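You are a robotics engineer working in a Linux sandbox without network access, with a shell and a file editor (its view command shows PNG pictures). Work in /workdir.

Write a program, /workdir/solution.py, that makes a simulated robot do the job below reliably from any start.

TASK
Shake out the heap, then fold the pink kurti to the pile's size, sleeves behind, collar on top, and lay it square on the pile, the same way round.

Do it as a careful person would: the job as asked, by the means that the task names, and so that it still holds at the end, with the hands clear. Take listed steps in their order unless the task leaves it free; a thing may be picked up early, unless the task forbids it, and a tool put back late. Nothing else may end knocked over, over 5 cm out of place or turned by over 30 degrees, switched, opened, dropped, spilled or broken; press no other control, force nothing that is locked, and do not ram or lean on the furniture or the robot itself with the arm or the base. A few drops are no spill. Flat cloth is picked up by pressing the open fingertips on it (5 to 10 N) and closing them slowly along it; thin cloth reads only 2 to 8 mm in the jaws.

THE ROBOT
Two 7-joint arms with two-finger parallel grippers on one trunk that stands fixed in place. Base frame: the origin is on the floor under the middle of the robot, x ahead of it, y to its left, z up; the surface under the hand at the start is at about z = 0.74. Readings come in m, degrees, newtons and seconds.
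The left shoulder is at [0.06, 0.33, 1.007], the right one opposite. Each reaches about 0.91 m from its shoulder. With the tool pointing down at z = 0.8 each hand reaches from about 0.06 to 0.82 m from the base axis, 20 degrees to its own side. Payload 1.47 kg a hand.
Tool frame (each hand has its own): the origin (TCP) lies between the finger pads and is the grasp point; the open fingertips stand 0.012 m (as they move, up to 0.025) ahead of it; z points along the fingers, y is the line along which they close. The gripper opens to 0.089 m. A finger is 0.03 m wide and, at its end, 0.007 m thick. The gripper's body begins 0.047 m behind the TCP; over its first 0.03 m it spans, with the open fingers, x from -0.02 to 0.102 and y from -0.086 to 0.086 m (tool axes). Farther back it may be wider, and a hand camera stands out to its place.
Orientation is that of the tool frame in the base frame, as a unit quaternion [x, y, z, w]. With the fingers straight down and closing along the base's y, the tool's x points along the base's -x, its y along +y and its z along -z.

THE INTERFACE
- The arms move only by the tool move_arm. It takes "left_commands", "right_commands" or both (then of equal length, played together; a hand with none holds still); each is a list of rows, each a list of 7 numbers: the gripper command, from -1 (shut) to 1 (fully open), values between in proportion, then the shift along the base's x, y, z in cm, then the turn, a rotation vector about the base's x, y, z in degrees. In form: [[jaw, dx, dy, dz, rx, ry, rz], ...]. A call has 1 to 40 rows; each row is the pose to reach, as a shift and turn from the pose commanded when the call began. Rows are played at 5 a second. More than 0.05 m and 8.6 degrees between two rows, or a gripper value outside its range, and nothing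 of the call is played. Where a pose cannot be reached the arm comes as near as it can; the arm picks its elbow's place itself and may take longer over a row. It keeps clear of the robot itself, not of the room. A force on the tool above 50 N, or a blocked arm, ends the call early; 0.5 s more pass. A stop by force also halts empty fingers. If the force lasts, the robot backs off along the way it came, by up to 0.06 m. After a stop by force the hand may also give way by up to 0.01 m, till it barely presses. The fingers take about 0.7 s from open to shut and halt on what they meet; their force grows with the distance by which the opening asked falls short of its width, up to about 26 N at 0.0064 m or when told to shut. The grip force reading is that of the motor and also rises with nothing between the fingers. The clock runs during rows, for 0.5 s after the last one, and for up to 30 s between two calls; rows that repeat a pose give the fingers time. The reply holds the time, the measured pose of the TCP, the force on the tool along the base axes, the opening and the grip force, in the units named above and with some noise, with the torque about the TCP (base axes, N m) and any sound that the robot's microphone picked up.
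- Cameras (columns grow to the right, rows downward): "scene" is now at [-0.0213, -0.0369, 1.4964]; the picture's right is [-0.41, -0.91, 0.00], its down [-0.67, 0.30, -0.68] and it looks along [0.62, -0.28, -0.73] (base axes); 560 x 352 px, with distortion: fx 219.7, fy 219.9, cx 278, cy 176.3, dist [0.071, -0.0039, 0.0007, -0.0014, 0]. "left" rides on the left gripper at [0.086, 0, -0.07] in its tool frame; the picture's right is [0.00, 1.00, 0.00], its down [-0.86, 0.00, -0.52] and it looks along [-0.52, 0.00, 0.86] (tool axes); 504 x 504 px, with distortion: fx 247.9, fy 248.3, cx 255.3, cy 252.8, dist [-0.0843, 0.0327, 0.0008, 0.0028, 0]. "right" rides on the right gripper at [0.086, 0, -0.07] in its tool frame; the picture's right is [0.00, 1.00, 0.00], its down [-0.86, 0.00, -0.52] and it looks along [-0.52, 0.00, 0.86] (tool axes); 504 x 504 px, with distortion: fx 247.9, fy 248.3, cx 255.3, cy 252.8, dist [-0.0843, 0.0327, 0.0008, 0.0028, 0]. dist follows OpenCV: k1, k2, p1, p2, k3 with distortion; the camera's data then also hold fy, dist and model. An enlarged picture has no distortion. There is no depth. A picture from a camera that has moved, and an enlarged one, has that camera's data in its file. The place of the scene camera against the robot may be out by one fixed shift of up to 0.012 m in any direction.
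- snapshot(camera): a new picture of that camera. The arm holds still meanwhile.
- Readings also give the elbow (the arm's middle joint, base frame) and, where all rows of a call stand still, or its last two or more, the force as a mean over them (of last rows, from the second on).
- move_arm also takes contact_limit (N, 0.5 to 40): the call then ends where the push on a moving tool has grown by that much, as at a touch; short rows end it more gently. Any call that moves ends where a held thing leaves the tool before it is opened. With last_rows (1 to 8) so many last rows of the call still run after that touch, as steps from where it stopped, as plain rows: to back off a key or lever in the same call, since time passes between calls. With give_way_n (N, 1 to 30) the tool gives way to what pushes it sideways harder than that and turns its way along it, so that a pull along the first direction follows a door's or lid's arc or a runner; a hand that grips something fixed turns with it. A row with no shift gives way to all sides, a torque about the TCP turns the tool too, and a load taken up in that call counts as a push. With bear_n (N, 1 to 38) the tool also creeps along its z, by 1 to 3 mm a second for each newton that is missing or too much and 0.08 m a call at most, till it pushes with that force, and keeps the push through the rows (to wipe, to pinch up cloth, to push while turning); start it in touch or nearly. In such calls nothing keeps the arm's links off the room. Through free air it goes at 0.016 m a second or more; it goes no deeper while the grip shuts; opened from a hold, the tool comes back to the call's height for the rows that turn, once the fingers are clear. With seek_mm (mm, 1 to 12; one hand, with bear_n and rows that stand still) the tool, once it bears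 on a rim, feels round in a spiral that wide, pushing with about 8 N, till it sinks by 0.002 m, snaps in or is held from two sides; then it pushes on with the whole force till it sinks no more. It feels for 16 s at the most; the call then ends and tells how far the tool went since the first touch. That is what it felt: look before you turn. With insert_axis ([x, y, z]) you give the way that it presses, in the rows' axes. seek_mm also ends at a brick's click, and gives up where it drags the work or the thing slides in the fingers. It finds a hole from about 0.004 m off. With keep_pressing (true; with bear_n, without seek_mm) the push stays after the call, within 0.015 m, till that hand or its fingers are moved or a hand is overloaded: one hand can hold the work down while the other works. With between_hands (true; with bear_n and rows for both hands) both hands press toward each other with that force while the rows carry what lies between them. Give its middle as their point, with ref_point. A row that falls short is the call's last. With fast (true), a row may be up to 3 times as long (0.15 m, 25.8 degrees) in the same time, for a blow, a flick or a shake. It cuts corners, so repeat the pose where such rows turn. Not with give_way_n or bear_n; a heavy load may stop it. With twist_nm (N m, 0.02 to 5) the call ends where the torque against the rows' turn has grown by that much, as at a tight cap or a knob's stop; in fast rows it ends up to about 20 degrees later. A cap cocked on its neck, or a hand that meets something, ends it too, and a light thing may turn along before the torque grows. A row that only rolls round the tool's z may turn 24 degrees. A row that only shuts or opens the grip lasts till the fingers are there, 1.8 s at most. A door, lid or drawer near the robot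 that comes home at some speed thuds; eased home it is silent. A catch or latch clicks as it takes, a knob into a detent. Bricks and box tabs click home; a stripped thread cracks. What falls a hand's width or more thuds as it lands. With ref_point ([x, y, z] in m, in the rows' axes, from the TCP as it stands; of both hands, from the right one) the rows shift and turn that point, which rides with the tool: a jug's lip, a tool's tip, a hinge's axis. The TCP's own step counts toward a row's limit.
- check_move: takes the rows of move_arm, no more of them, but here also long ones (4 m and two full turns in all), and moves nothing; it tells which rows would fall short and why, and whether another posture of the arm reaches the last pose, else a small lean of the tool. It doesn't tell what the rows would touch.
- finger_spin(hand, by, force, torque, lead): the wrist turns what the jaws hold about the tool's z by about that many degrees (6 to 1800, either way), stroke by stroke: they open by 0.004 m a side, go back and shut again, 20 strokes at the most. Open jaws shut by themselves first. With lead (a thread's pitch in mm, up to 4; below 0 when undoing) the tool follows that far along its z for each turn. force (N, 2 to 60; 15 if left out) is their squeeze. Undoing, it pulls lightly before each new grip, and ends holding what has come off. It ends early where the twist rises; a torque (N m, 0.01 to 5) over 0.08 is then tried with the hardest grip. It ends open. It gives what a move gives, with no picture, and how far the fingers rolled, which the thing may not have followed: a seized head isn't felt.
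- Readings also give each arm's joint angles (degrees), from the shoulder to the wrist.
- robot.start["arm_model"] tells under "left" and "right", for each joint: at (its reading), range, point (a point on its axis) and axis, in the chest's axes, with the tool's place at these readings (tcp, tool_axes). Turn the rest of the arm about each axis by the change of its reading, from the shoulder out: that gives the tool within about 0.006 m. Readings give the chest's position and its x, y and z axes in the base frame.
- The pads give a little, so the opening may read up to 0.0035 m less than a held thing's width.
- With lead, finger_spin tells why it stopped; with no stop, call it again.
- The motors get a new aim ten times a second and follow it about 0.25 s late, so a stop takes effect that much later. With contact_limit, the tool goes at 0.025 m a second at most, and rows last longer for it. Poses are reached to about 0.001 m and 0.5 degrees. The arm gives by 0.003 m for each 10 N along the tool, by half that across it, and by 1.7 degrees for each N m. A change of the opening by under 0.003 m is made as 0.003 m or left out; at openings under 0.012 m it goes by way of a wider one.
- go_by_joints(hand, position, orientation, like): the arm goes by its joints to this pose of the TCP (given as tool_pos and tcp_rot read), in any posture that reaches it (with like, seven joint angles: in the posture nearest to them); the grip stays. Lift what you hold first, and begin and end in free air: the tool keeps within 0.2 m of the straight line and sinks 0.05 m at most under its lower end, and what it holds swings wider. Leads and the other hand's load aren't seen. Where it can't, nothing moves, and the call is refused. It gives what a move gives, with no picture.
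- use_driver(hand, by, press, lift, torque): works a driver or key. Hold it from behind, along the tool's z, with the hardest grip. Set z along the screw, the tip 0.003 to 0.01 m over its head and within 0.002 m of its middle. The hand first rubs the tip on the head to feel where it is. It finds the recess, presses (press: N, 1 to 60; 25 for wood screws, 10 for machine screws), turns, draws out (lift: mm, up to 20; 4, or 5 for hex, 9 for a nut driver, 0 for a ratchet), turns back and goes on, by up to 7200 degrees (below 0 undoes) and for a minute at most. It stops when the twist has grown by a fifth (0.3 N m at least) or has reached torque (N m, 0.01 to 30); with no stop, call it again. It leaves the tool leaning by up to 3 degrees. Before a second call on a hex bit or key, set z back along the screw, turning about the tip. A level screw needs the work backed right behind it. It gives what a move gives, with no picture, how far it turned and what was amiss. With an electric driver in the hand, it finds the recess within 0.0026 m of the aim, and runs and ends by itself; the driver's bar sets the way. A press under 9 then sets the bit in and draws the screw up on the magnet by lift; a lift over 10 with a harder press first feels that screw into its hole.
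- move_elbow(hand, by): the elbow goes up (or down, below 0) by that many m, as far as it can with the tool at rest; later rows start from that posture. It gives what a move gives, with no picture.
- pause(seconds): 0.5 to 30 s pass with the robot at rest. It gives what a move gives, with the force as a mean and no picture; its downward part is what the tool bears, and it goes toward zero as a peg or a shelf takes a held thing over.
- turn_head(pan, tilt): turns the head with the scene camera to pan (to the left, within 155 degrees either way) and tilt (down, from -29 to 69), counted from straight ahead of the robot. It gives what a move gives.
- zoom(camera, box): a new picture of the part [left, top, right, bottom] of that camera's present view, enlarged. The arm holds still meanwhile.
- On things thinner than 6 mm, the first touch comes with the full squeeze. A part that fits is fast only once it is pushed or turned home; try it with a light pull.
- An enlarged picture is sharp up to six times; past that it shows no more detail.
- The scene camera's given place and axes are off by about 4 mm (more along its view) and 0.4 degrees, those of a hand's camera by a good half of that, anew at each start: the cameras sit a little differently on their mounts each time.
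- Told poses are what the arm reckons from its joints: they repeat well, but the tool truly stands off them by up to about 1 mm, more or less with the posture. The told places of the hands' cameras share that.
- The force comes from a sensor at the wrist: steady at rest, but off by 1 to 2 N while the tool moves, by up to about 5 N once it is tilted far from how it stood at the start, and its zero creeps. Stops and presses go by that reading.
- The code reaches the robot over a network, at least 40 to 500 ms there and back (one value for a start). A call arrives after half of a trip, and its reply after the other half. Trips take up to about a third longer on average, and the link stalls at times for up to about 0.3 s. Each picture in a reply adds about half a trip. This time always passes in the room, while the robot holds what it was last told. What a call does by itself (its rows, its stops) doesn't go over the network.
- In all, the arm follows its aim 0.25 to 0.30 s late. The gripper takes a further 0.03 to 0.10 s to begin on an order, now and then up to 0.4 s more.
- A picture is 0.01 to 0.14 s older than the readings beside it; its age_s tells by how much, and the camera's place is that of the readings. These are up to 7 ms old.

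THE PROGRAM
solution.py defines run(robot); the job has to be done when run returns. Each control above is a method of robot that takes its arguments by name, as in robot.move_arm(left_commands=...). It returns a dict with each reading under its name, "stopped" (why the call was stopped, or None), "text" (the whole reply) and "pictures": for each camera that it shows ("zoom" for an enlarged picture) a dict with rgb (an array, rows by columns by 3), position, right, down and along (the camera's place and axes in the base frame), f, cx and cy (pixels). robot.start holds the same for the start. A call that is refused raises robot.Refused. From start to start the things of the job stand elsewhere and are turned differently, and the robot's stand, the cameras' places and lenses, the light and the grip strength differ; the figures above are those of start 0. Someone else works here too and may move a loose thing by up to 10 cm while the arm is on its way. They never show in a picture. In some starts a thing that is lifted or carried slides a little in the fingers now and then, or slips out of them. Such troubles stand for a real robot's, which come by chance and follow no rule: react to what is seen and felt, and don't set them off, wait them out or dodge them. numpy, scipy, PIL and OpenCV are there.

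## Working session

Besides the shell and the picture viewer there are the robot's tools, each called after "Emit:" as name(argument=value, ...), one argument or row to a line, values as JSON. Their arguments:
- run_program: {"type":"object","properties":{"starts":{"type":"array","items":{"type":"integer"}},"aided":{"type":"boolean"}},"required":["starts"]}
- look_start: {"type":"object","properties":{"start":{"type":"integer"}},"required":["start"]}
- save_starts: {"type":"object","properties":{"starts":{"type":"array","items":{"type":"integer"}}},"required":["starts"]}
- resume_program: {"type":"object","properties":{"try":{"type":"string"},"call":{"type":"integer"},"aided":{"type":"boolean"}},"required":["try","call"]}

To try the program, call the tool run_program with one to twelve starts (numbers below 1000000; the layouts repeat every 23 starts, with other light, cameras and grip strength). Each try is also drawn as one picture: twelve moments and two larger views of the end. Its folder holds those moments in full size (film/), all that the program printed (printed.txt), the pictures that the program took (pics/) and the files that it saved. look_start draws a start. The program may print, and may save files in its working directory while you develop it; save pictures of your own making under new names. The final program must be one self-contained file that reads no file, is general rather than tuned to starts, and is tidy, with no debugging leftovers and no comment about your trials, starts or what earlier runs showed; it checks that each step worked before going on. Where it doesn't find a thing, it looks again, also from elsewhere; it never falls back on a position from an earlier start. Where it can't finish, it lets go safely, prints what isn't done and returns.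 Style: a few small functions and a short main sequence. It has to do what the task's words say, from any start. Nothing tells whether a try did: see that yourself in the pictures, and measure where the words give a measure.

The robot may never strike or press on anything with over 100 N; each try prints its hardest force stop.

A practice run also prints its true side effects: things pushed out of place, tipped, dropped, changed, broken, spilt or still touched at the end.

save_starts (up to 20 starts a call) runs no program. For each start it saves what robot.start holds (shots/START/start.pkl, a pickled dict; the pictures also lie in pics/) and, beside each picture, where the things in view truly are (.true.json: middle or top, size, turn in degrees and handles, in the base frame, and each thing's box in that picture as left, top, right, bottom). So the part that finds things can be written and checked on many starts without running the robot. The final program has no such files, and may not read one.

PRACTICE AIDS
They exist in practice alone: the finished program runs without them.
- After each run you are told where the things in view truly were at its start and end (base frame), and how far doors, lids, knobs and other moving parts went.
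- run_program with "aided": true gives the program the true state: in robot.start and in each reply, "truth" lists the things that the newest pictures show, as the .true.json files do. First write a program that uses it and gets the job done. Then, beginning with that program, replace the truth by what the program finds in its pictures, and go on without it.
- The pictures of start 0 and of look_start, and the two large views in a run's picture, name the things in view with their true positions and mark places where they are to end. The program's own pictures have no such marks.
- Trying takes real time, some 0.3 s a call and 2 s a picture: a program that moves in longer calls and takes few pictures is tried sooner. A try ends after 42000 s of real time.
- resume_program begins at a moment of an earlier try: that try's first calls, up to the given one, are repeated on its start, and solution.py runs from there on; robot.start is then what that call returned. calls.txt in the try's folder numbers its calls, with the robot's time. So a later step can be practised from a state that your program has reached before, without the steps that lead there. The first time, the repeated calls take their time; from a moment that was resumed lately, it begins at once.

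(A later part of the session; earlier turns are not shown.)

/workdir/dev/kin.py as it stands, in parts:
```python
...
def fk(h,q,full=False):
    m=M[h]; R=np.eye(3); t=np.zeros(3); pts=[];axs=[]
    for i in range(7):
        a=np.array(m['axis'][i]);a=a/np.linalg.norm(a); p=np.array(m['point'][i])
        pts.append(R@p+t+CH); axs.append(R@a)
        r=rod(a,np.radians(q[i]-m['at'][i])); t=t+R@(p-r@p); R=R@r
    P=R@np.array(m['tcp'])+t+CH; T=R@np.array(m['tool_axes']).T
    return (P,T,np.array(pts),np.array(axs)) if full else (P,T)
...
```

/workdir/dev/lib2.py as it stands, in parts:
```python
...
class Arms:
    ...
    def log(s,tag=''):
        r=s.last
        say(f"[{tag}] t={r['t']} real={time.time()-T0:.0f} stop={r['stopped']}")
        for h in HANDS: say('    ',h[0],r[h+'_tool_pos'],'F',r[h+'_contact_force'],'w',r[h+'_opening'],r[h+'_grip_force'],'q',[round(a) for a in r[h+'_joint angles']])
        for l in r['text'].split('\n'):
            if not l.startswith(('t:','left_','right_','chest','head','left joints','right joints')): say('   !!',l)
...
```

View /workdir/viz/a.png

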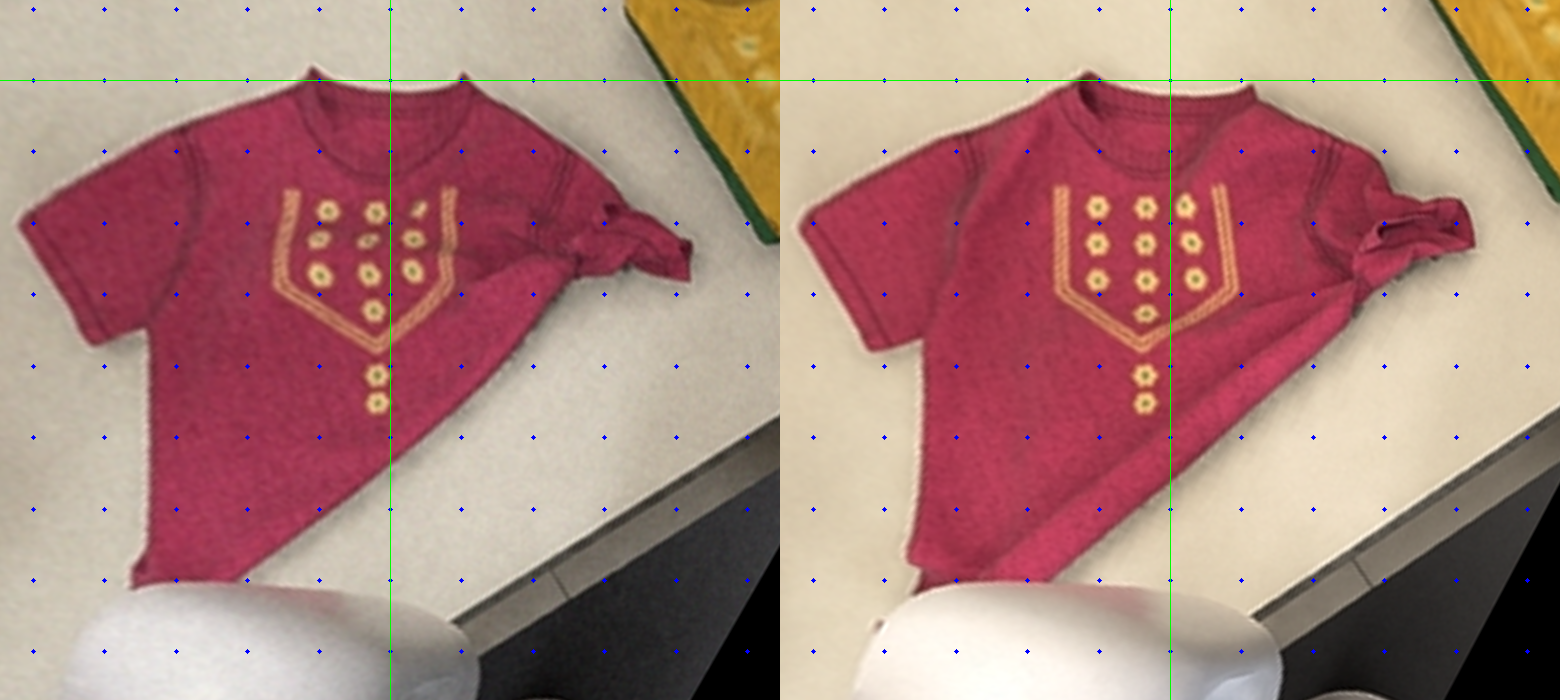

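```bash
cd /workdir; python3 - <<'EOF'
import sys,glob,re; sys.path.insert(0,'dev')
from kin import *
np.set_printoptions(precision=3,suppress=True,linewidth=200)
for d in sorted(glob.glob('runs/00[78]_*')):
    blocks=re.split(r'\n(?=\[)',open(d+'/log.txt').read())
    for b in blocks:
        m=re.search(r'the (left|right) (forearm|wrist|upper arm|elbow) leant on something, up to (\d+)',b)
        if m and 'blocked' in b:
            h=m.group(1); l=[x for x in b.split('\n') if x.startswith('     '+h[0]+' ')][0]
            q=eval(l.split(' q ')[1]); P,T,pts,axs=fk(h,q,True)
            print(d[5:],b.split(']')[0],m.groups(),q,'tcp',P,'elbow',pts[3],'wrist',pts[5],'ax4',axs[3],'ax6',axs[5])
EOF
python3 - <<'EOF'
import cv2,numpy as np,glob
a=cv2.imread('/workdir/runs/008_start3/pics/012_zoom.png'); b=cv2.imread(sorted(glob.glob('/workdir/runs/008_start39/pics/*scene.png'))[2]); c=cv2.imread(sorted(glob.glob('/workdir/runs/008_start39/pics/*scene.png'))[-2])
cv2.imwrite('/workdir/viz/a.png',np.hstack([cv2.resize(a,(704,704)),np.vstack([b,c])]))
EOF
```

```text
007_start11 [over ('right', 'forearm', '22') [-17, 21, 17, 102, -7, 59, -93] tcp [ 0.613 -0.35   0.898] elbow [ 0.21  -0.36   1.262] wrist [ 0.541 -0.354  1.146] ax4 [0.019 0.994 0.105] ax6 [-0.046  0.999  0.001]
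007_start11 [lift ('right', 'forearm', '46') [-15, 33, 15, 107, -12, 41, -90] tcp [ 0.62  -0.342  0.773] elbow [ 0.259 -0.369  1.225] wrist [ 0.543 -0.351  1.019] ax4 [0.04  0.989 0.141] ax6 [-0.117  0.993  0.003]
007_start4 [over ('right', 'forearm', '56') [-22, 21, 20, 101, -9, 59, -98] tcp [ 0.619 -0.377  0.908] elbow [ 0.207 -0.37   1.263] wrist [ 0.541 -0.375  1.155] ax4 [0.056 0.991 0.123] ax6 [-0.024  1.    -0.012]
007_start4 [near ('right', 'forearm', '41') [-16, 21, 14, 102, -6, 57, -99] tcp [ 0.62  -0.366  0.899] elbow [ 0.21  -0.36   1.262] wrist [ 0.541 -0.366  1.144] ax4 [0.05  0.995 0.087] ax6 [-0.006  1.    -0.002]
007_start4 [lift ('right', 'forearm', '35') [-14, 33, 13, 108, -10, 39, -96] tcp [ 0.619 -0.347  0.767] elbow [ 0.259 -0.368  1.225] wrist [ 0.539 -0.356  1.012] ax4 [0.053 0.991 0.123] ax6 [-0.081  0.997  0.011]
007_start4 [shake ('right', 'forearm', '38') [-14, 33, 12, 107, -11, 38, -96] tcp [ 0.631 -0.36   0.774] elbow [ 0.259 -0.368  1.225] wrist [ 0.542 -0.364  1.016] ax4 [0.067 0.991 0.113] ax6 [-0.078  0.997 -0.012]
007_start5 [over ('right', 'forearm', '153') [-22, 18, 20, 103, -8, 59, -98] tcp [ 0.611 -0.373  0.922] elbow [ 0.194 -0.365  1.27 ] wrist [ 0.53  -0.371  1.167] ax4 [0.05  0.993 0.106] ax6 [-0.019  1.    -0.015]
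007_start5 [near ('right', 'forearm', '41') [-21, 19, 20, 104, -8, 57, -96] tcp [ 0.612 -0.362  0.908] elbow [ 0.199 -0.364  1.268] wrist [ 0.531 -0.363  1.153] ax4 [0.035 0.993 0.111] ax6 [-0.039  0.999 -0.007]
007_start5 [touch ('right', 'forearm', '57') [-14, 22, 13, 108, -8, 48, -96] tcp [ 0.617 -0.355  0.859] elbow [ 0.215 -0.357  1.259] wrist [ 0.529 -0.354  1.102] ax4 [0.033 0.996 0.084] ax6 [-0.055  0.998 -0.024]
007_start6 [near ('right', 'forearm', '13') [-18, 26, 17, 110, -10, 46, -96] tcp [ 0.601 -0.352  0.815] elbow [ 0.23  -0.369  1.248] wrist [ 0.528 -0.359  1.062] ax4 [0.046 0.991 0.128] ax6 [-0.077  0.997  0.004]
007_start6 [touch ('right', 'forearm', '54') [-11, 28, 10, 112, -8, 41, -97] tcp [ 0.597 -0.347  0.784] elbow [ 0.242 -0.356  1.241] wrist [ 0.523 -0.349  1.031] ax4 [0.037 0.996 0.082] ax6 [-0.069  0.998 -0.009]
008_start1 [second lay ('left', 'wrist', '92') [-15, 22, 10, 70, -4, 80, -5] tcp [0.667 0.413 1.093] elbow [0.215 0.362 1.259] wrist [0.557 0.401 1.327] ax4 [-0.099  0.993 -0.065] ax6 [-0.098  0.995  0.005]
008_start1 [second release ('left', 'wrist', '69') [-13, 28, 10, 47, -5, 99, -6] tcp [0.651 0.409 1.169] elbow [0.241 0.362 1.241] wrist [0.548 0.398 1.406] ax4 [-0.072  0.994 -0.082] ax6 [-0.096  0.995  0.003]
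008_start24 [park ('right', 'forearm', '151') [-58, 29, 110, 127, -31, 66, 54] tcp [ 0.371 -0.039  0.953] elbow [ 0.169 -0.411  1.272] wrist [ 0.336 -0.111  1.199] ax4 [-0.726  0.516  0.456] ax6 [-0.926  0.378 -0.021]
008_start24 [pair over ('right', 'forearm', '59') [-62, 24, 113, 127, -26, 64, 51] tcp [ 0.369 -0.035  0.957] elbow [ 0.15  -0.396  1.283] wrist [ 0.329 -0.105  1.202] ax4 [-0.74   0.559  0.374] ax6 [-0.902  0.431 -0.025]
008_start24 [pair low ('right', 'forearm', '71') [-39, 20, 60, 129, -27, 43, 75] tcp [ 0.494 -0.174  0.828] elbow [ 0.186 -0.373  1.273] wrist [ 0.431 -0.221  1.074] ax4 [-0.318  0.901  0.296] ax6 [-0.637  0.771 -0.019]
008_start24 [park ('right', 'forearm', '131') [-53, 32, 108, 131, -36, 64, 65] tcp [ 0.346 -0.028  0.928] elbow [ 0.185 -0.413  1.264] wrist [ 0.318 -0.101  1.174] ax4 [-0.732  0.458  0.504] ax6 [-0.966  0.257 -0.032]
008_start26 [second release ('left', 'wrist', '18') [-28, 27, 32, 64, -15, 83, 0] tcp [0.68  0.406 1.107] elbow [0.226 0.387 1.248] wrist [0.564 0.402 1.338] ax4 [ 0.019  0.97  -0.241] ax6 [0.007 1.    0.019]
008_start3 [second lay ('left', 'wrist', '88') [-15, 25, 11, 65, -5, 82, -5] tcp [0.678 0.412 1.097] elbow [0.227 0.364 1.251] wrist [0.567 0.401 1.33 ] ax4 [-0.087  0.993 -0.081] ax6 [-0.088  0.996  0.007]
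008_start3 [second release ('left', 'wrist', '35') [-15, 24, 11, 65, -5, 83, -5] tcp [0.672 0.411 1.106] elbow [0.223 0.363 1.254] wrist [0.562 0.399 1.339] ax4 [-0.086  0.993 -0.078] ax6 [-0.088  0.996  0.01 ]
008_start32 [second lay ('left', 'wrist', '19') [-16, 22, 12, 68, -4, 80, -5] tcp [0.674 0.406 1.11 ] elbow [0.214 0.363 1.259] wrist [0.554 0.398 1.339] ax4 [-0.084  0.993 -0.078] ax6 [-0.085  0.996 -0.008]
008_start32 [second release ('left', 'wrist', '33') [-13, 31, 11, 42, -6, 98, -5] tcp [0.669 0.411 1.176] elbow [0.252 0.364 1.232] wrist [0.554 0.4   1.408] ax4 [-0.062  0.993 -0.098] ax6 [-0.093  0.996  0.002]
008_start9 [second lay ('left', 'wrist', '37') [-18, 21, 15, 70, -6, 80, -4] tcp [0.667 0.405 1.107] elbow [0.209 0.364 1.262] wrist [0.551 0.395 1.338] ax4 [-0.069  0.993 -0.093] ax6 [-0.068  0.998  0.012]
008_start9 [second release ('left', 'wrist', '31') [-14, 31, 14, 41, -8, 99, -4] tcp [0.666 0.409 1.183] elbow [0.252 0.365 1.232] wrist [0.55  0.398 1.414] ax4 [-0.034  0.992 -0.125] ax6 [-0.079  0.997  0.007]
```

View /workdir/viz/a.png

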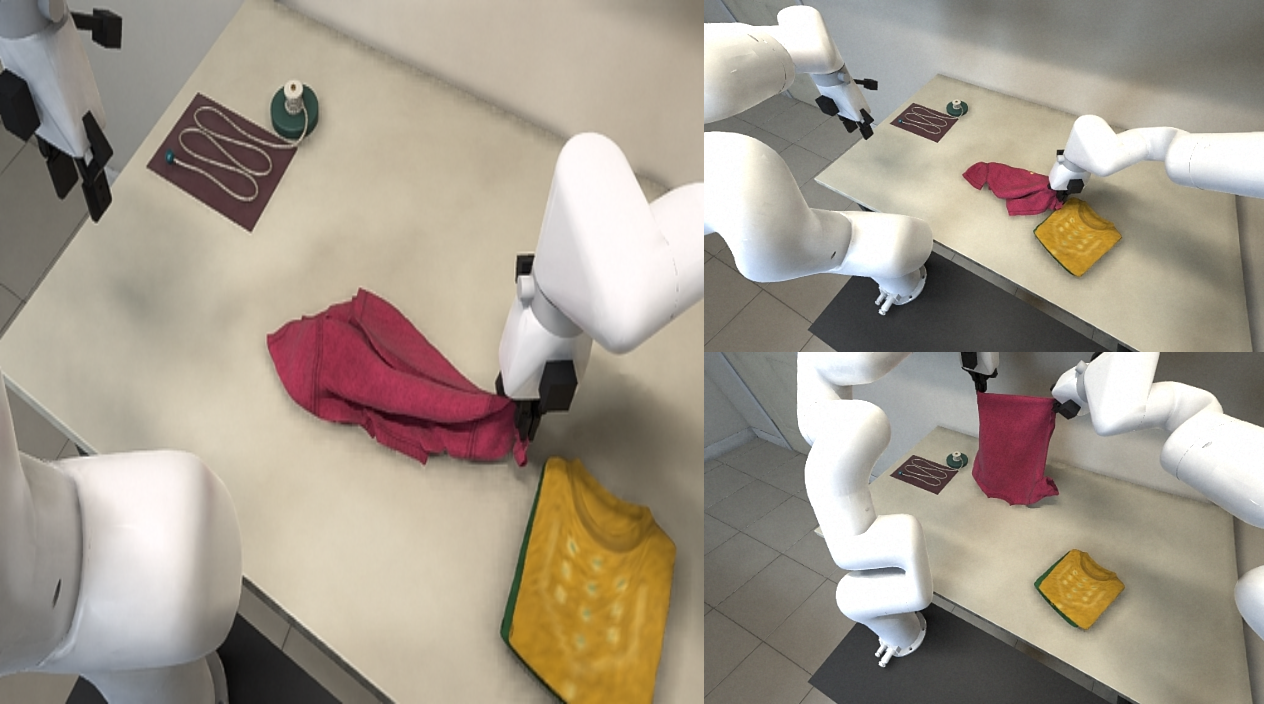

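```bash
cd /workdir; ls; ls dev runs; cat dev/lib2.py; cat dev/geo.py
```

```text
dev
pics
runs
shots
solution.py
start0
viz
dev:
geo.py
kin.py
lib0.py
lib1.py
lib2.py
pinches.py
sheet.py

runs:
003_start1
004_start0
005_start0
006_start1
006_start3
006_start4
007_start1
007_start11
007_start16
007_start3
007_start4
007_start5
007_start6
007_start9
008_start1
008_start16
008_start24
008_start26
008_start3
008_start32
008_start39
008_start9
import numpy as np, cv2, time, pickle, json
from scipy.spatial.transform import Rotation as Rot
HANDS=('left','right')
SH={'left':np.array([0.06,0.33,1.007]),'right':np.array([0.06,-0.33,1.007])}
LOG=open('log.txt','w',buffering=1)
def say(*a): print(*a,file=LOG)
def V(*a): return np.array(a,float)
def az(d): return np.degrees(np.arctan2(d[1],d[0]))
def unit(a): return V(np.cos(np.radians(a)),np.sin(np.radians(a)),0)
def rot_of(p):
    return Rot.from_rotvec([p[5],-p[4],0],degrees=True)*Rot.from_euler('z',p[3],degrees=True)*Rot.from_quat([1,0,0,0])
def pose(p,cam,toward=0,lean=0,w=0.0):
    return V(*p,cam,*(lean*unit(toward)[:2]),w)
def unpose(p,q,cam0,w):
    R=Rot.from_quat(q); z=R.apply([0,0,1.]); l=np.degrees(np.arccos(np.clip(-z[2],-1,1))); lv=l*unit(az(z))[:2]
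    cam=az((Rot.from_rotvec([lv[1],-lv[0],0],degrees=True).inv()*R).apply([1.,0,0]))
    return V(*p,cam0+(cam-cam0+180)%360-180,*lv,w)
def jaw(w): return float(np.clip(2*w/0.089-1,-1,1))
def ahead(w): return 0.012+np.sqrt(0.055**2-(w/2-0.009)**2)-0.042
T0=time.time()
class Arms:
    def __init__(s, robot):
        s.r=robot; s.last=r=robot.start; s.p={}
        for h in HANDS:
            w=r[h+'_opening'] if r[h+'_grip_force']<5 else 0.0
            d=np.array(r[h+'_tool_pos'])-SH[h]
            s.p[h]=unpose(r[h+'_tool_pos'],r[h+'_tcp_rot'],az(d)+r[h+'_joint angles'][6]*(1 if h=='left' else -1),w)
    def sync(s):
        for h in HANDS: s.p[h]=unpose(s.last[h+'_tool_pos'],s.last[h+'_tcp_rot'],s.p[h][3],s.p[h][6])
    def log(s,tag=''):
        r=s.last
        say(f"[{tag}] t={r['t']} real={time.time()-T0:.0f} stop={r['stopped']}")
        for h in HANDS: say('    ',h[0],r[h+'_tool_pos'],'F',r[h+'_contact_force'],'w',r[h+'_opening'],r[h+'_grip_force'],'q',[round(a) for a in r[h+'_joint angles']])
        for l in r['text'].split('\n'):
            if not l.startswith(('t:','left_','right_','chest','head','left joints','right joints')): say('   !!',l)
    def cmd(s,paths):
        return {h+'_commands':[[jaw(p[6]),*((p[:3]-s.p[h][:3])*100),*(rot_of(p)*rot_of(s.p[h]).inv()).as_rotvec(degrees=True)] for p in path] for h,path in paths.items()}
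    def rows(s,paths,**kw):
        n=len(next(iter(paths.values())))
        for a in range(0,n,40):
            part={h:p[a:a+40] for h,p in paths.items()}
            s.last=s.r.move_arm(**s.cmd(part),**kw)
            bad=s.last['stopped'] or 'out of reach' in s.last['text']
            for h,path in part.items(): s.p[h]=path[-1].copy()
            if bad or 'bear_n' in kw: s.sync()
            if bad: break
        return s.last
    def plan(s,legs,step=0.048,turn=8.0):
        hands=[h for h in HANDS if any(h in l for l in legs)]
        cur={h:s.p[h] for h in hands}; paths={h:[] for h in hands}
        for leg in legs:
            goal={h:leg.get(h,cur[h]) for h in hands}
            n=leg.get('n',1)
            for h in hands:
                d=goal[h]-cur[h]
                n=max(n,int(np.ceil(np.linalg.norm(d[:3])/leg.get('step',step))),int(np.ceil(np.linalg.norm(d[3:6])/turn)))
            for h in hands:
                paths[h]+=[cur[h]+(goal[h]-cur[h])*k/n for k in range(1,n+1)]; cur[h]=goal[h]
        return paths
    def go(s,*legs,tag='',**kw):
        f=kw.get('fast')
        r=s.rows(s.plan(legs,0.14 if f else 0.048,24 if f else 8.0),**kw); s.log(tag); return r
    def at(s,h,d=(0,0,0),w=None,z=None):
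        p=s.p[h].copy(); p[:3]+=d
        if w is not None: p[6]=w
        if z is not None: p[2]=z
        return p
def truth(r,name='pink kurti'):
    for t in r.get('truth',[]):
        if t['name']==name: return t
def tshow(r):
    k=truth(r)
    if k: say('   truth',{a:k[a] for a in ('own_corners','neck','lies_open','top_z','centre')})
    return k
import os
def variant(tag):
    os.makedirs('/tmp/var',exist_ok=True)
    for i in range(1000):
        try: os.mkdir(f'/tmp/var/{tag}_{i}'); say('variant',i,os.getcwd()); return i
        except FileExistsError: pass
TABLE=0.74
def reach_lean(h,p):
    d=p-SH[h]; r=np.hypot(d[0],d[1])
    rmax0=np.interp(p[2],[0.75,0.9,1.05,1.15,1.25,1.35,1.45],[0.72,0.71,0.65,0.59,0.50,0.35,0.1])
    for lean in range(0,90,2):
        a=np.radians(lean)
        # wrist centre must stay within the arm's span
        wr=r-0.247*np.sin(a)-0.076*np.cos(a); wz=d[2]+0.247*np.cos(a)-0.076*np.sin(a)
        if np.hypot(wr,wz)<0.615: break
    return az(d),lean
def near_cam(h,p,close):
    """camera azimuth for a closing direction, nearest the arm's own direction"""
    a=az(p-SH[h]); return a+(close+90-a+90)%180-90
def P(h,p,cam,w=0.0,minlean=0):
    p=np.array(p,float); t,l=reach_lean(h,p); return pose(p,cam,t,max(l,minlean),w)
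def pinch(A,tag,w=0.05,force=7,top=0.745,**goals):
    over={};low={}
    for h,g in goals.items():
        g=g.copy(); z=rot_of(g).apply([0,0,1.]); g[6]=w; g[2]=top; g[:3]-=z*(ahead(w)+0.004); low[h]=g
        o=g.copy(); o[2]+=0.10; over[h]=o
    A.go(over,tag=tag+' over',fast=True)
    A.go(low,tag=tag+' low')
    return A.go(dict({h:A.at(h,w=0) for h in goals},n=3),bear_n=force,tag=tag+' pinch')
def release(A,tag,hands=HANDS,w=0.04):
    return A.go(dict({h:A.at(h,w=w) for h in hands},n=2),{h:A.at(h,(0,0,0.10),w=w) for h in hands},tag=tag+' release')
def park(A):
    A.go(dict(left=pose(V(0.25,0.72,1.05),40,w=0.05),right=pose(V(0.45,-0.22,1.0),20,w=0.05)),fast=True,tag='park')
def look(A):
    r=A.r.snapshot(camera='scene'); r=A.r.zoom(camera='scene',box=[170,66,390,286]); return tshow(r)
import numpy as np, cv2, json, pickle
def load(path):
    c=json.load(open(path+'.json')); c={k:(np.array(v,float) if isinstance(v,list) else v) for k,v in c.items()}
    c['rgb']=cv2.imread(path+'.png')[:,:,::-1].copy(); return c
def KD(c):
    return np.array([[c['f'],0,c['cx']],[0,c.get('fy',c['f']),c['cy']],[0,0,1.]]), np.array(c.get('dist',np.zeros(5)),float)
def axes(c): return np.array([c['right'],c['down'],c['along']],float)
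def rays(c,uv):
    K,D=KD(c); n=cv2.undistortPoints(np.array(uv,float).reshape(-1,1,2),K,D).reshape(-1,2)
    return np.c_[n,np.ones(len(n))]@axes(c)
def onplane(c,uv,val=0.74,ax=2):
    r=rays(c,uv); return c['position']+r*((val-c['position'][ax])/r[:,ax])[:,None]
def project(c,P):
    q=(np.array(P,float).reshape(-1,3)-c['position'])@axes(c).T
    K,D=KD(c); z=np.maximum(q[:,2],1e-6); x=q[:,0]/z;y=q[:,1]/z; r2=x*x+y*y
    g=1+D[0]*r2+D[1]*r2**2+D[4]*r2**3
    xd=x*g+2*D[2]*x*y+D[3]*(r2+2*x*x); yd=y*g+D[2]*(r2+2*y*y)+2*D[3]*x*y
    uv=np.c_[K[0,0]*xd+K[0,2],K[1,1]*yd+K[1,2]]
    uv[(q[:,2]<0.01)|(r2>4)]=-1e4
    return uv
def ortho(c,x0=0.15,x1=0.95,y0=-0.55,y1=1.0,res=0.002,z=0.74):
    xs=np.arange(x1,x0,-res); ys=np.arange(y1,y0,-res)
    X,Y=np.meshgrid(xs,ys,indexing='ij')
    uv=project(c,np.c_[X.ravel(),Y.ravel(),np.full(X.size,z)]).reshape(*X.shape,2).astype(np.float32)
    return cv2.remap(c['rgb'],uv[...,0],uv[...,1],cv2.INTER_CUBIC)
def grid(im,x1=0.95,y1=1.0,res=0.002,step=0.1):
    im=im.copy()
    for x in np.arange(0,1.2,step):
        r=int(round((x1-x)/res))
        if 0<=r<im.shape[0]: cv2.line(im,(0,r),(8,r),(0,0,255),1); cv2.putText(im,'%.2f'%x,(10,r+4),0,0.35,(0,0,255),1)
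    for y in np.arange(-1,1.2,step):
        q=int(round((y1-y)/res))
        if 0<=q<im.shape[1]: cv2.line(im,(q,0),(q,8),(0,0,255),1); cv2.putText(im,'%.2f'%y,(q-12,20),0,0.35,(0,0,255),1)
    for x in np.arange(0,1.2,step):
        for y in np.arange(-1,1.2,step):
            cv2.circle(im,(int(round((y1-y)/res)),int(round((x1-x)/res))),1,(0,0,255),-1)
    return im
def save(p,rgb): cv2.imwrite(p,np.ascontiguousarray(rgb[:,:,::-1]))
```

```bash
cd /workdir; cat dev/kin.py; cat dev/sheet.py; cat dev/pinches.py; diff <(cat dev/lib2.py) solution.py | head -150
```

```text
import numpy as np, pickle
from scipy.spatial.transform import Rotation as Rot
from scipy.optimize import least_squares
M=pickle.load(open('/workdir/shots/0/start.pkl','rb'))['arm_model']
CH=np.array([0,0,1.007])
def rod(a,t):
    K=np.array([[0,-a[2],a[1]],[a[2],0,-a[0]],[-a[1],a[0],0]]); return np.eye(3)+np.sin(t)*K+(1-np.cos(t))*K@K
def fk(h,q,full=False):
    m=M[h]; R=np.eye(3); t=np.zeros(3); pts=[];axs=[]
    for i in range(7):
        a=np.array(m['axis'][i]);a=a/np.linalg.norm(a); p=np.array(m['point'][i])
        pts.append(R@p+t+CH); axs.append(R@a)
        r=rod(a,np.radians(q[i]-m['at'][i])); t=t+R@(p-r@p); R=R@r
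    P=R@np.array(m['tcp'])+t+CH; T=R@np.array(m['tool_axes']).T
    return (P,T,np.array(pts),np.array(axs)) if full else (P,T)
def ik(h,P,T,q0,iters=60):
    q=np.array(q0,float); rg=np.array(M[h]['range'])
    for _ in range(iters):
        p,R,pts,axs=fk(h,q,True)
        e=np.r_[P-p,0.3*Rot.from_matrix(T@R.T).as_rotvec()]
        if np.linalg.norm(e)<5e-4: break
        J=np.vstack([np.cross(axs,p-pts).T,0.3*axs.T])
        dq=np.degrees(J.T@np.linalg.solve(J@J.T+1e-3*np.eye(6),e))
        dq*=min(1,15/np.abs(dq).max())
        q=np.clip(q+dq,rg[:,0],rg[:,1])
    return q,np.linalg.norm(e)
def down(yaw=0): return Rot.from_euler('z',yaw,degrees=True)*Rot.from_quat([0,1,0,0])
if __name__=='__main__':
    print(fk('right',[-131.5,-50.5,63.3,39.0,79.2,134.9,84.9])[0])
    for z in (0.755,0.9,1.05,1.2,1.35,1.45):
        out=[]
        for tilt in (0,15,30,45,60,90):
            q=[0,0,0,60,0,60,0]; best=0
            for r in np.arange(0.35,1.0,0.01):
                T=(Rot.from_euler('y',-tilt,degrees=True)*down(0)).as_matrix()
                q2,e=ik('right',np.array([0.06+r,-0.33,z]),T,q)
                if e<2e-3: best=r;q=q2
            out.append(round(best,2))
        print(z,out)
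    for h in ('left','right'):
        print(h,fk(h,[0,0,0,60,0,60,0],True))
import sys,glob,cv2,numpy as np
sys.path.insert(0,'/workdir/dev')
from geo import *
def sheet(run,pat='*zoom',out='viz/a.png',box=(0.12,0.82,-0.1,0.68),res=0.0022,maxn=12,sel=None,starts=None):
    rows=[]
    ds=sorted(glob.glob(f'runs/{run}_*'),key=lambda d:int(d.split('start')[1].split('_')[0]))
    for d in ds:
        if starts and int(d.split('start')[1].split('_')[0]) not in starts: continue
        fs=sorted(glob.glob(f'{d}/pics/{pat}.png'))
        if sel is not None: fs=[fs[i] for i in sel if -len(fs)<=i<len(fs)]
        ims=[]
        for f in fs[:maxn]:
            im=ortho(load(f[:-4]),*box,res=res,z=0.744).copy()
            cv2.putText(im,d.split('start')[1]+':'+f.split('/')[-1][:3],(3,14),0,0.5,(255,255,0),1); ims.append(im)
        if ims: rows.append(ims)
    n=max(map(len,rows)); z=np.zeros_like(rows[0][0])
    rows=[np.hstack(r+[z]*(n-len(r))) for r in rows]
    k=max(1,1700//rows[0].shape[1])
    rows+= [np.zeros_like(rows[0])]*((-len(rows))%k)
    save(out,np.vstack([np.hstack(rows[i:i+k]) for i in range(0,len(rows),k)]))
if __name__=='__main__': exec('sheet('+sys.argv[1]+')')
import sys,glob,re
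for d in sorted(glob.glob(f'runs/{sys.argv[1]}_*')):
    L=open(d+'/log.txt').read().split('\n'); idx=[i for i,l in enumerate(L) if l.startswith('[')]
    f=lambda l:(re.search(r'\[[^\]]*, ([-\d.]+)\] F \[[^\]]*, ([-\d.]+)\] w ([\d.]+) ([-\d.]+)',l).groups())
    for n,i in enumerate(idx):
        if 'pinch' in L[i] and n+1<len(idx):
            t=lambda j:float(re.search(r't=([\d.]+)',L[j]).group(1))
            for k in (1,2):
                a,b,c=f(L[idx[n-1]+k]),f(L[i+k]),f(L[idx[n+1]+k])
                if float(a[2])>0.02 and float(b[2])<0.03: print(d.split('start')[1],L[i].split(']')[0][1:],'lr'[k-1],'dt %.1f'%(t(i)-t(idx[n-1])),'before z,Fz',a[:2],'after',b,'next w,g',c[2:])
109a110,142
> def inward(k,i,d=0.02):
>     s=V(*k['own_corners'][i]); c=V(*k['centre']); v=c-s; v[2]=0; v/=np.linalg.norm(v); return s+d*v, az(v)
> def lay(A,sep,hang,x0,x1,yc,tag):
>     def both(x,z):
>         return {h:P(h,V(x,yc+s*sep/2,z),A.p[h][3]*0) for h,s in (('left',1),('right',-1))}
>     A.go({h:A.at(h,(0,0,0.12)) for h in HANDS},both(x0,TABLE+hang+0.05),tag=tag+' lift',fast=True)
>     tshow(A.r.snapshot(camera='scene'))
>     A.go(both(x0,TABLE+hang-0.02),both(x1+0.1*np.sign(x0-x1),TABLE+0.07),both(x1,TABLE+0.035),tag=tag+' lay')
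>     release(A,tag); park(A); return look(A)
> def run(robot):
>     v=variant('e3')
>     A=Arms(robot); k=truth(robot.start)
>     g,a=inward(k,2)
>     robot.turn_head(pan=28,tilt=52)
>     A.go(dict(left=pose(V(0.3,0.6,1.0),0,w=0.05),right=pose(V(0.45,-0.22,1.0),0,w=0.05)),tag='unwind',fast=True)
>     pinch(A,'S1',right=pose(g,0,-90,15),top=0.747)
>     A.go(dict(right=A.at('right',(-0.05,0.05,0.3))),dict(right=P('right',V(0.45,0.1,1.27),40)),dict(right=P('right',V(0.42,0.42,1.24),60)),fast=True,tag='lift')
>     tshow(robot.snapshot(camera='scene'))
>     A.go(dict(right=P('right',V(0.42,0.42,1.19),60)),dict(right=P('right',V(0.46,0.15,0.88),40)),dict(right=P('right',V(0.48,0.02,0.83),30)),tag='drag')
>     k=look(A)
>     i=[0,3][v%2]
>     s=V(*k['own_corners'][i]); d=A.p['right'][:3]-s; d[2]=0; d/=np.linalg.norm(d); g=s+0.02*d
>     pinch(A,'tip',left=P('left',g,near_cam('left',g,az(d)+90*((v//2)%2==0))))
>     k=lay(A,[0.44,0.40][v%2],0.33,0.68,0.33,0.29,'first')
>     for rep in range(2):
>         pair=[(2,3),(0,1)][(v//4+rep)%2] 
>         gs=[inward(k,i)[0] for i in pair]
>         if np.dot(gs[0]-gs[1],unit(116))<0: gs=gs[::-1]
>         close=az(gs[0]-gs[1])+90
>         pinch(A,'pair',**{h:P(h,g,near_cam(h,g,close)) for h,g in zip(HANDS,gs)})
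>         k=lay(A,0.40 if pair==(2,3) else 0.24,0.36,0.68,0.28,0.29,'second')
>     A.go(dict(left=pose(V(0.45,0.29,1.1),0,0,25,w=0.089)),fast=True,tag='view')
>     robot.snapshot(camera='left')
```

```bash
cd /workdir; python3 dev/sheet.py "'008',res=0.003"; ls runs/008_start1 runs/008_start1/pics | head -60; cat runs/008_start1/calls.txt | head -70
```

```text
runs/008_start1:
calls.txt
film
film.png
log.txt
pics
printed.txt
solution.py

runs/008_start1/pics:
000_left.json
000_left.png
000_right.json
000_right.png
000_scene.json
000_scene.png
009_scene.json
009_scene.png
011_scene.json
011_scene.png
012_zoom.json
012_zoom.png
018_scene.json
018_scene.png
023_scene.json
023_scene.png
024_zoom.json
024_zoom.png
030_scene.json
030_scene.png
035_scene.json
035_scene.png
036_zoom.json
036_zoom.png
042_scene.json
042_scene.png
047_scene.json
047_scene.png
048_zoom.json
048_zoom.png
050_left.json
050_left.png
1 1.7 s turn_head
2 4.4 s move_arm
3 5.7 s move_arm
4 7.0 s move_arm
5 18.4 s move_arm
6 21.1 s move_arm
7 21.3 s snapshot
8 25.8 s move_arm
9 26.0 s snapshot
10 26.3 s zoom
11 28.7 s move_arm
12 30.1 s move_arm
13 33.4 s move_arm
14 35.3 s move_arm
15 35.5 s snapshot
16 38.9 s move_arm
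17 42.9 s move_arm
18 44.4 s move_arm
19 44.7 s snapshot
20 45.0 s zoom
21 47.5 s move_arm
22 49.7 s move_arm
23 57.4 s move_arm
24 59.6 s move_arm
25 59.8 s snapshot
26 63.5 s move_arm
27 66.1 s move_arm
28 68.4 s move_arm
29 68.6 s snapshot
30 68.9 s zoom
31 71.6 s move_arm
32 73.0 s move_arm
33 84.3 s move_arm
34 86.4 s move_arm
35 86.6 s snapshot
36 88.9 s move_arm
37 92.1 s move_arm
38 95.2 s move_arm
39 95.4 s snapshot
40 95.7 s zoom
41 98.1 s move_arm
42 98.3 s snapshot
```

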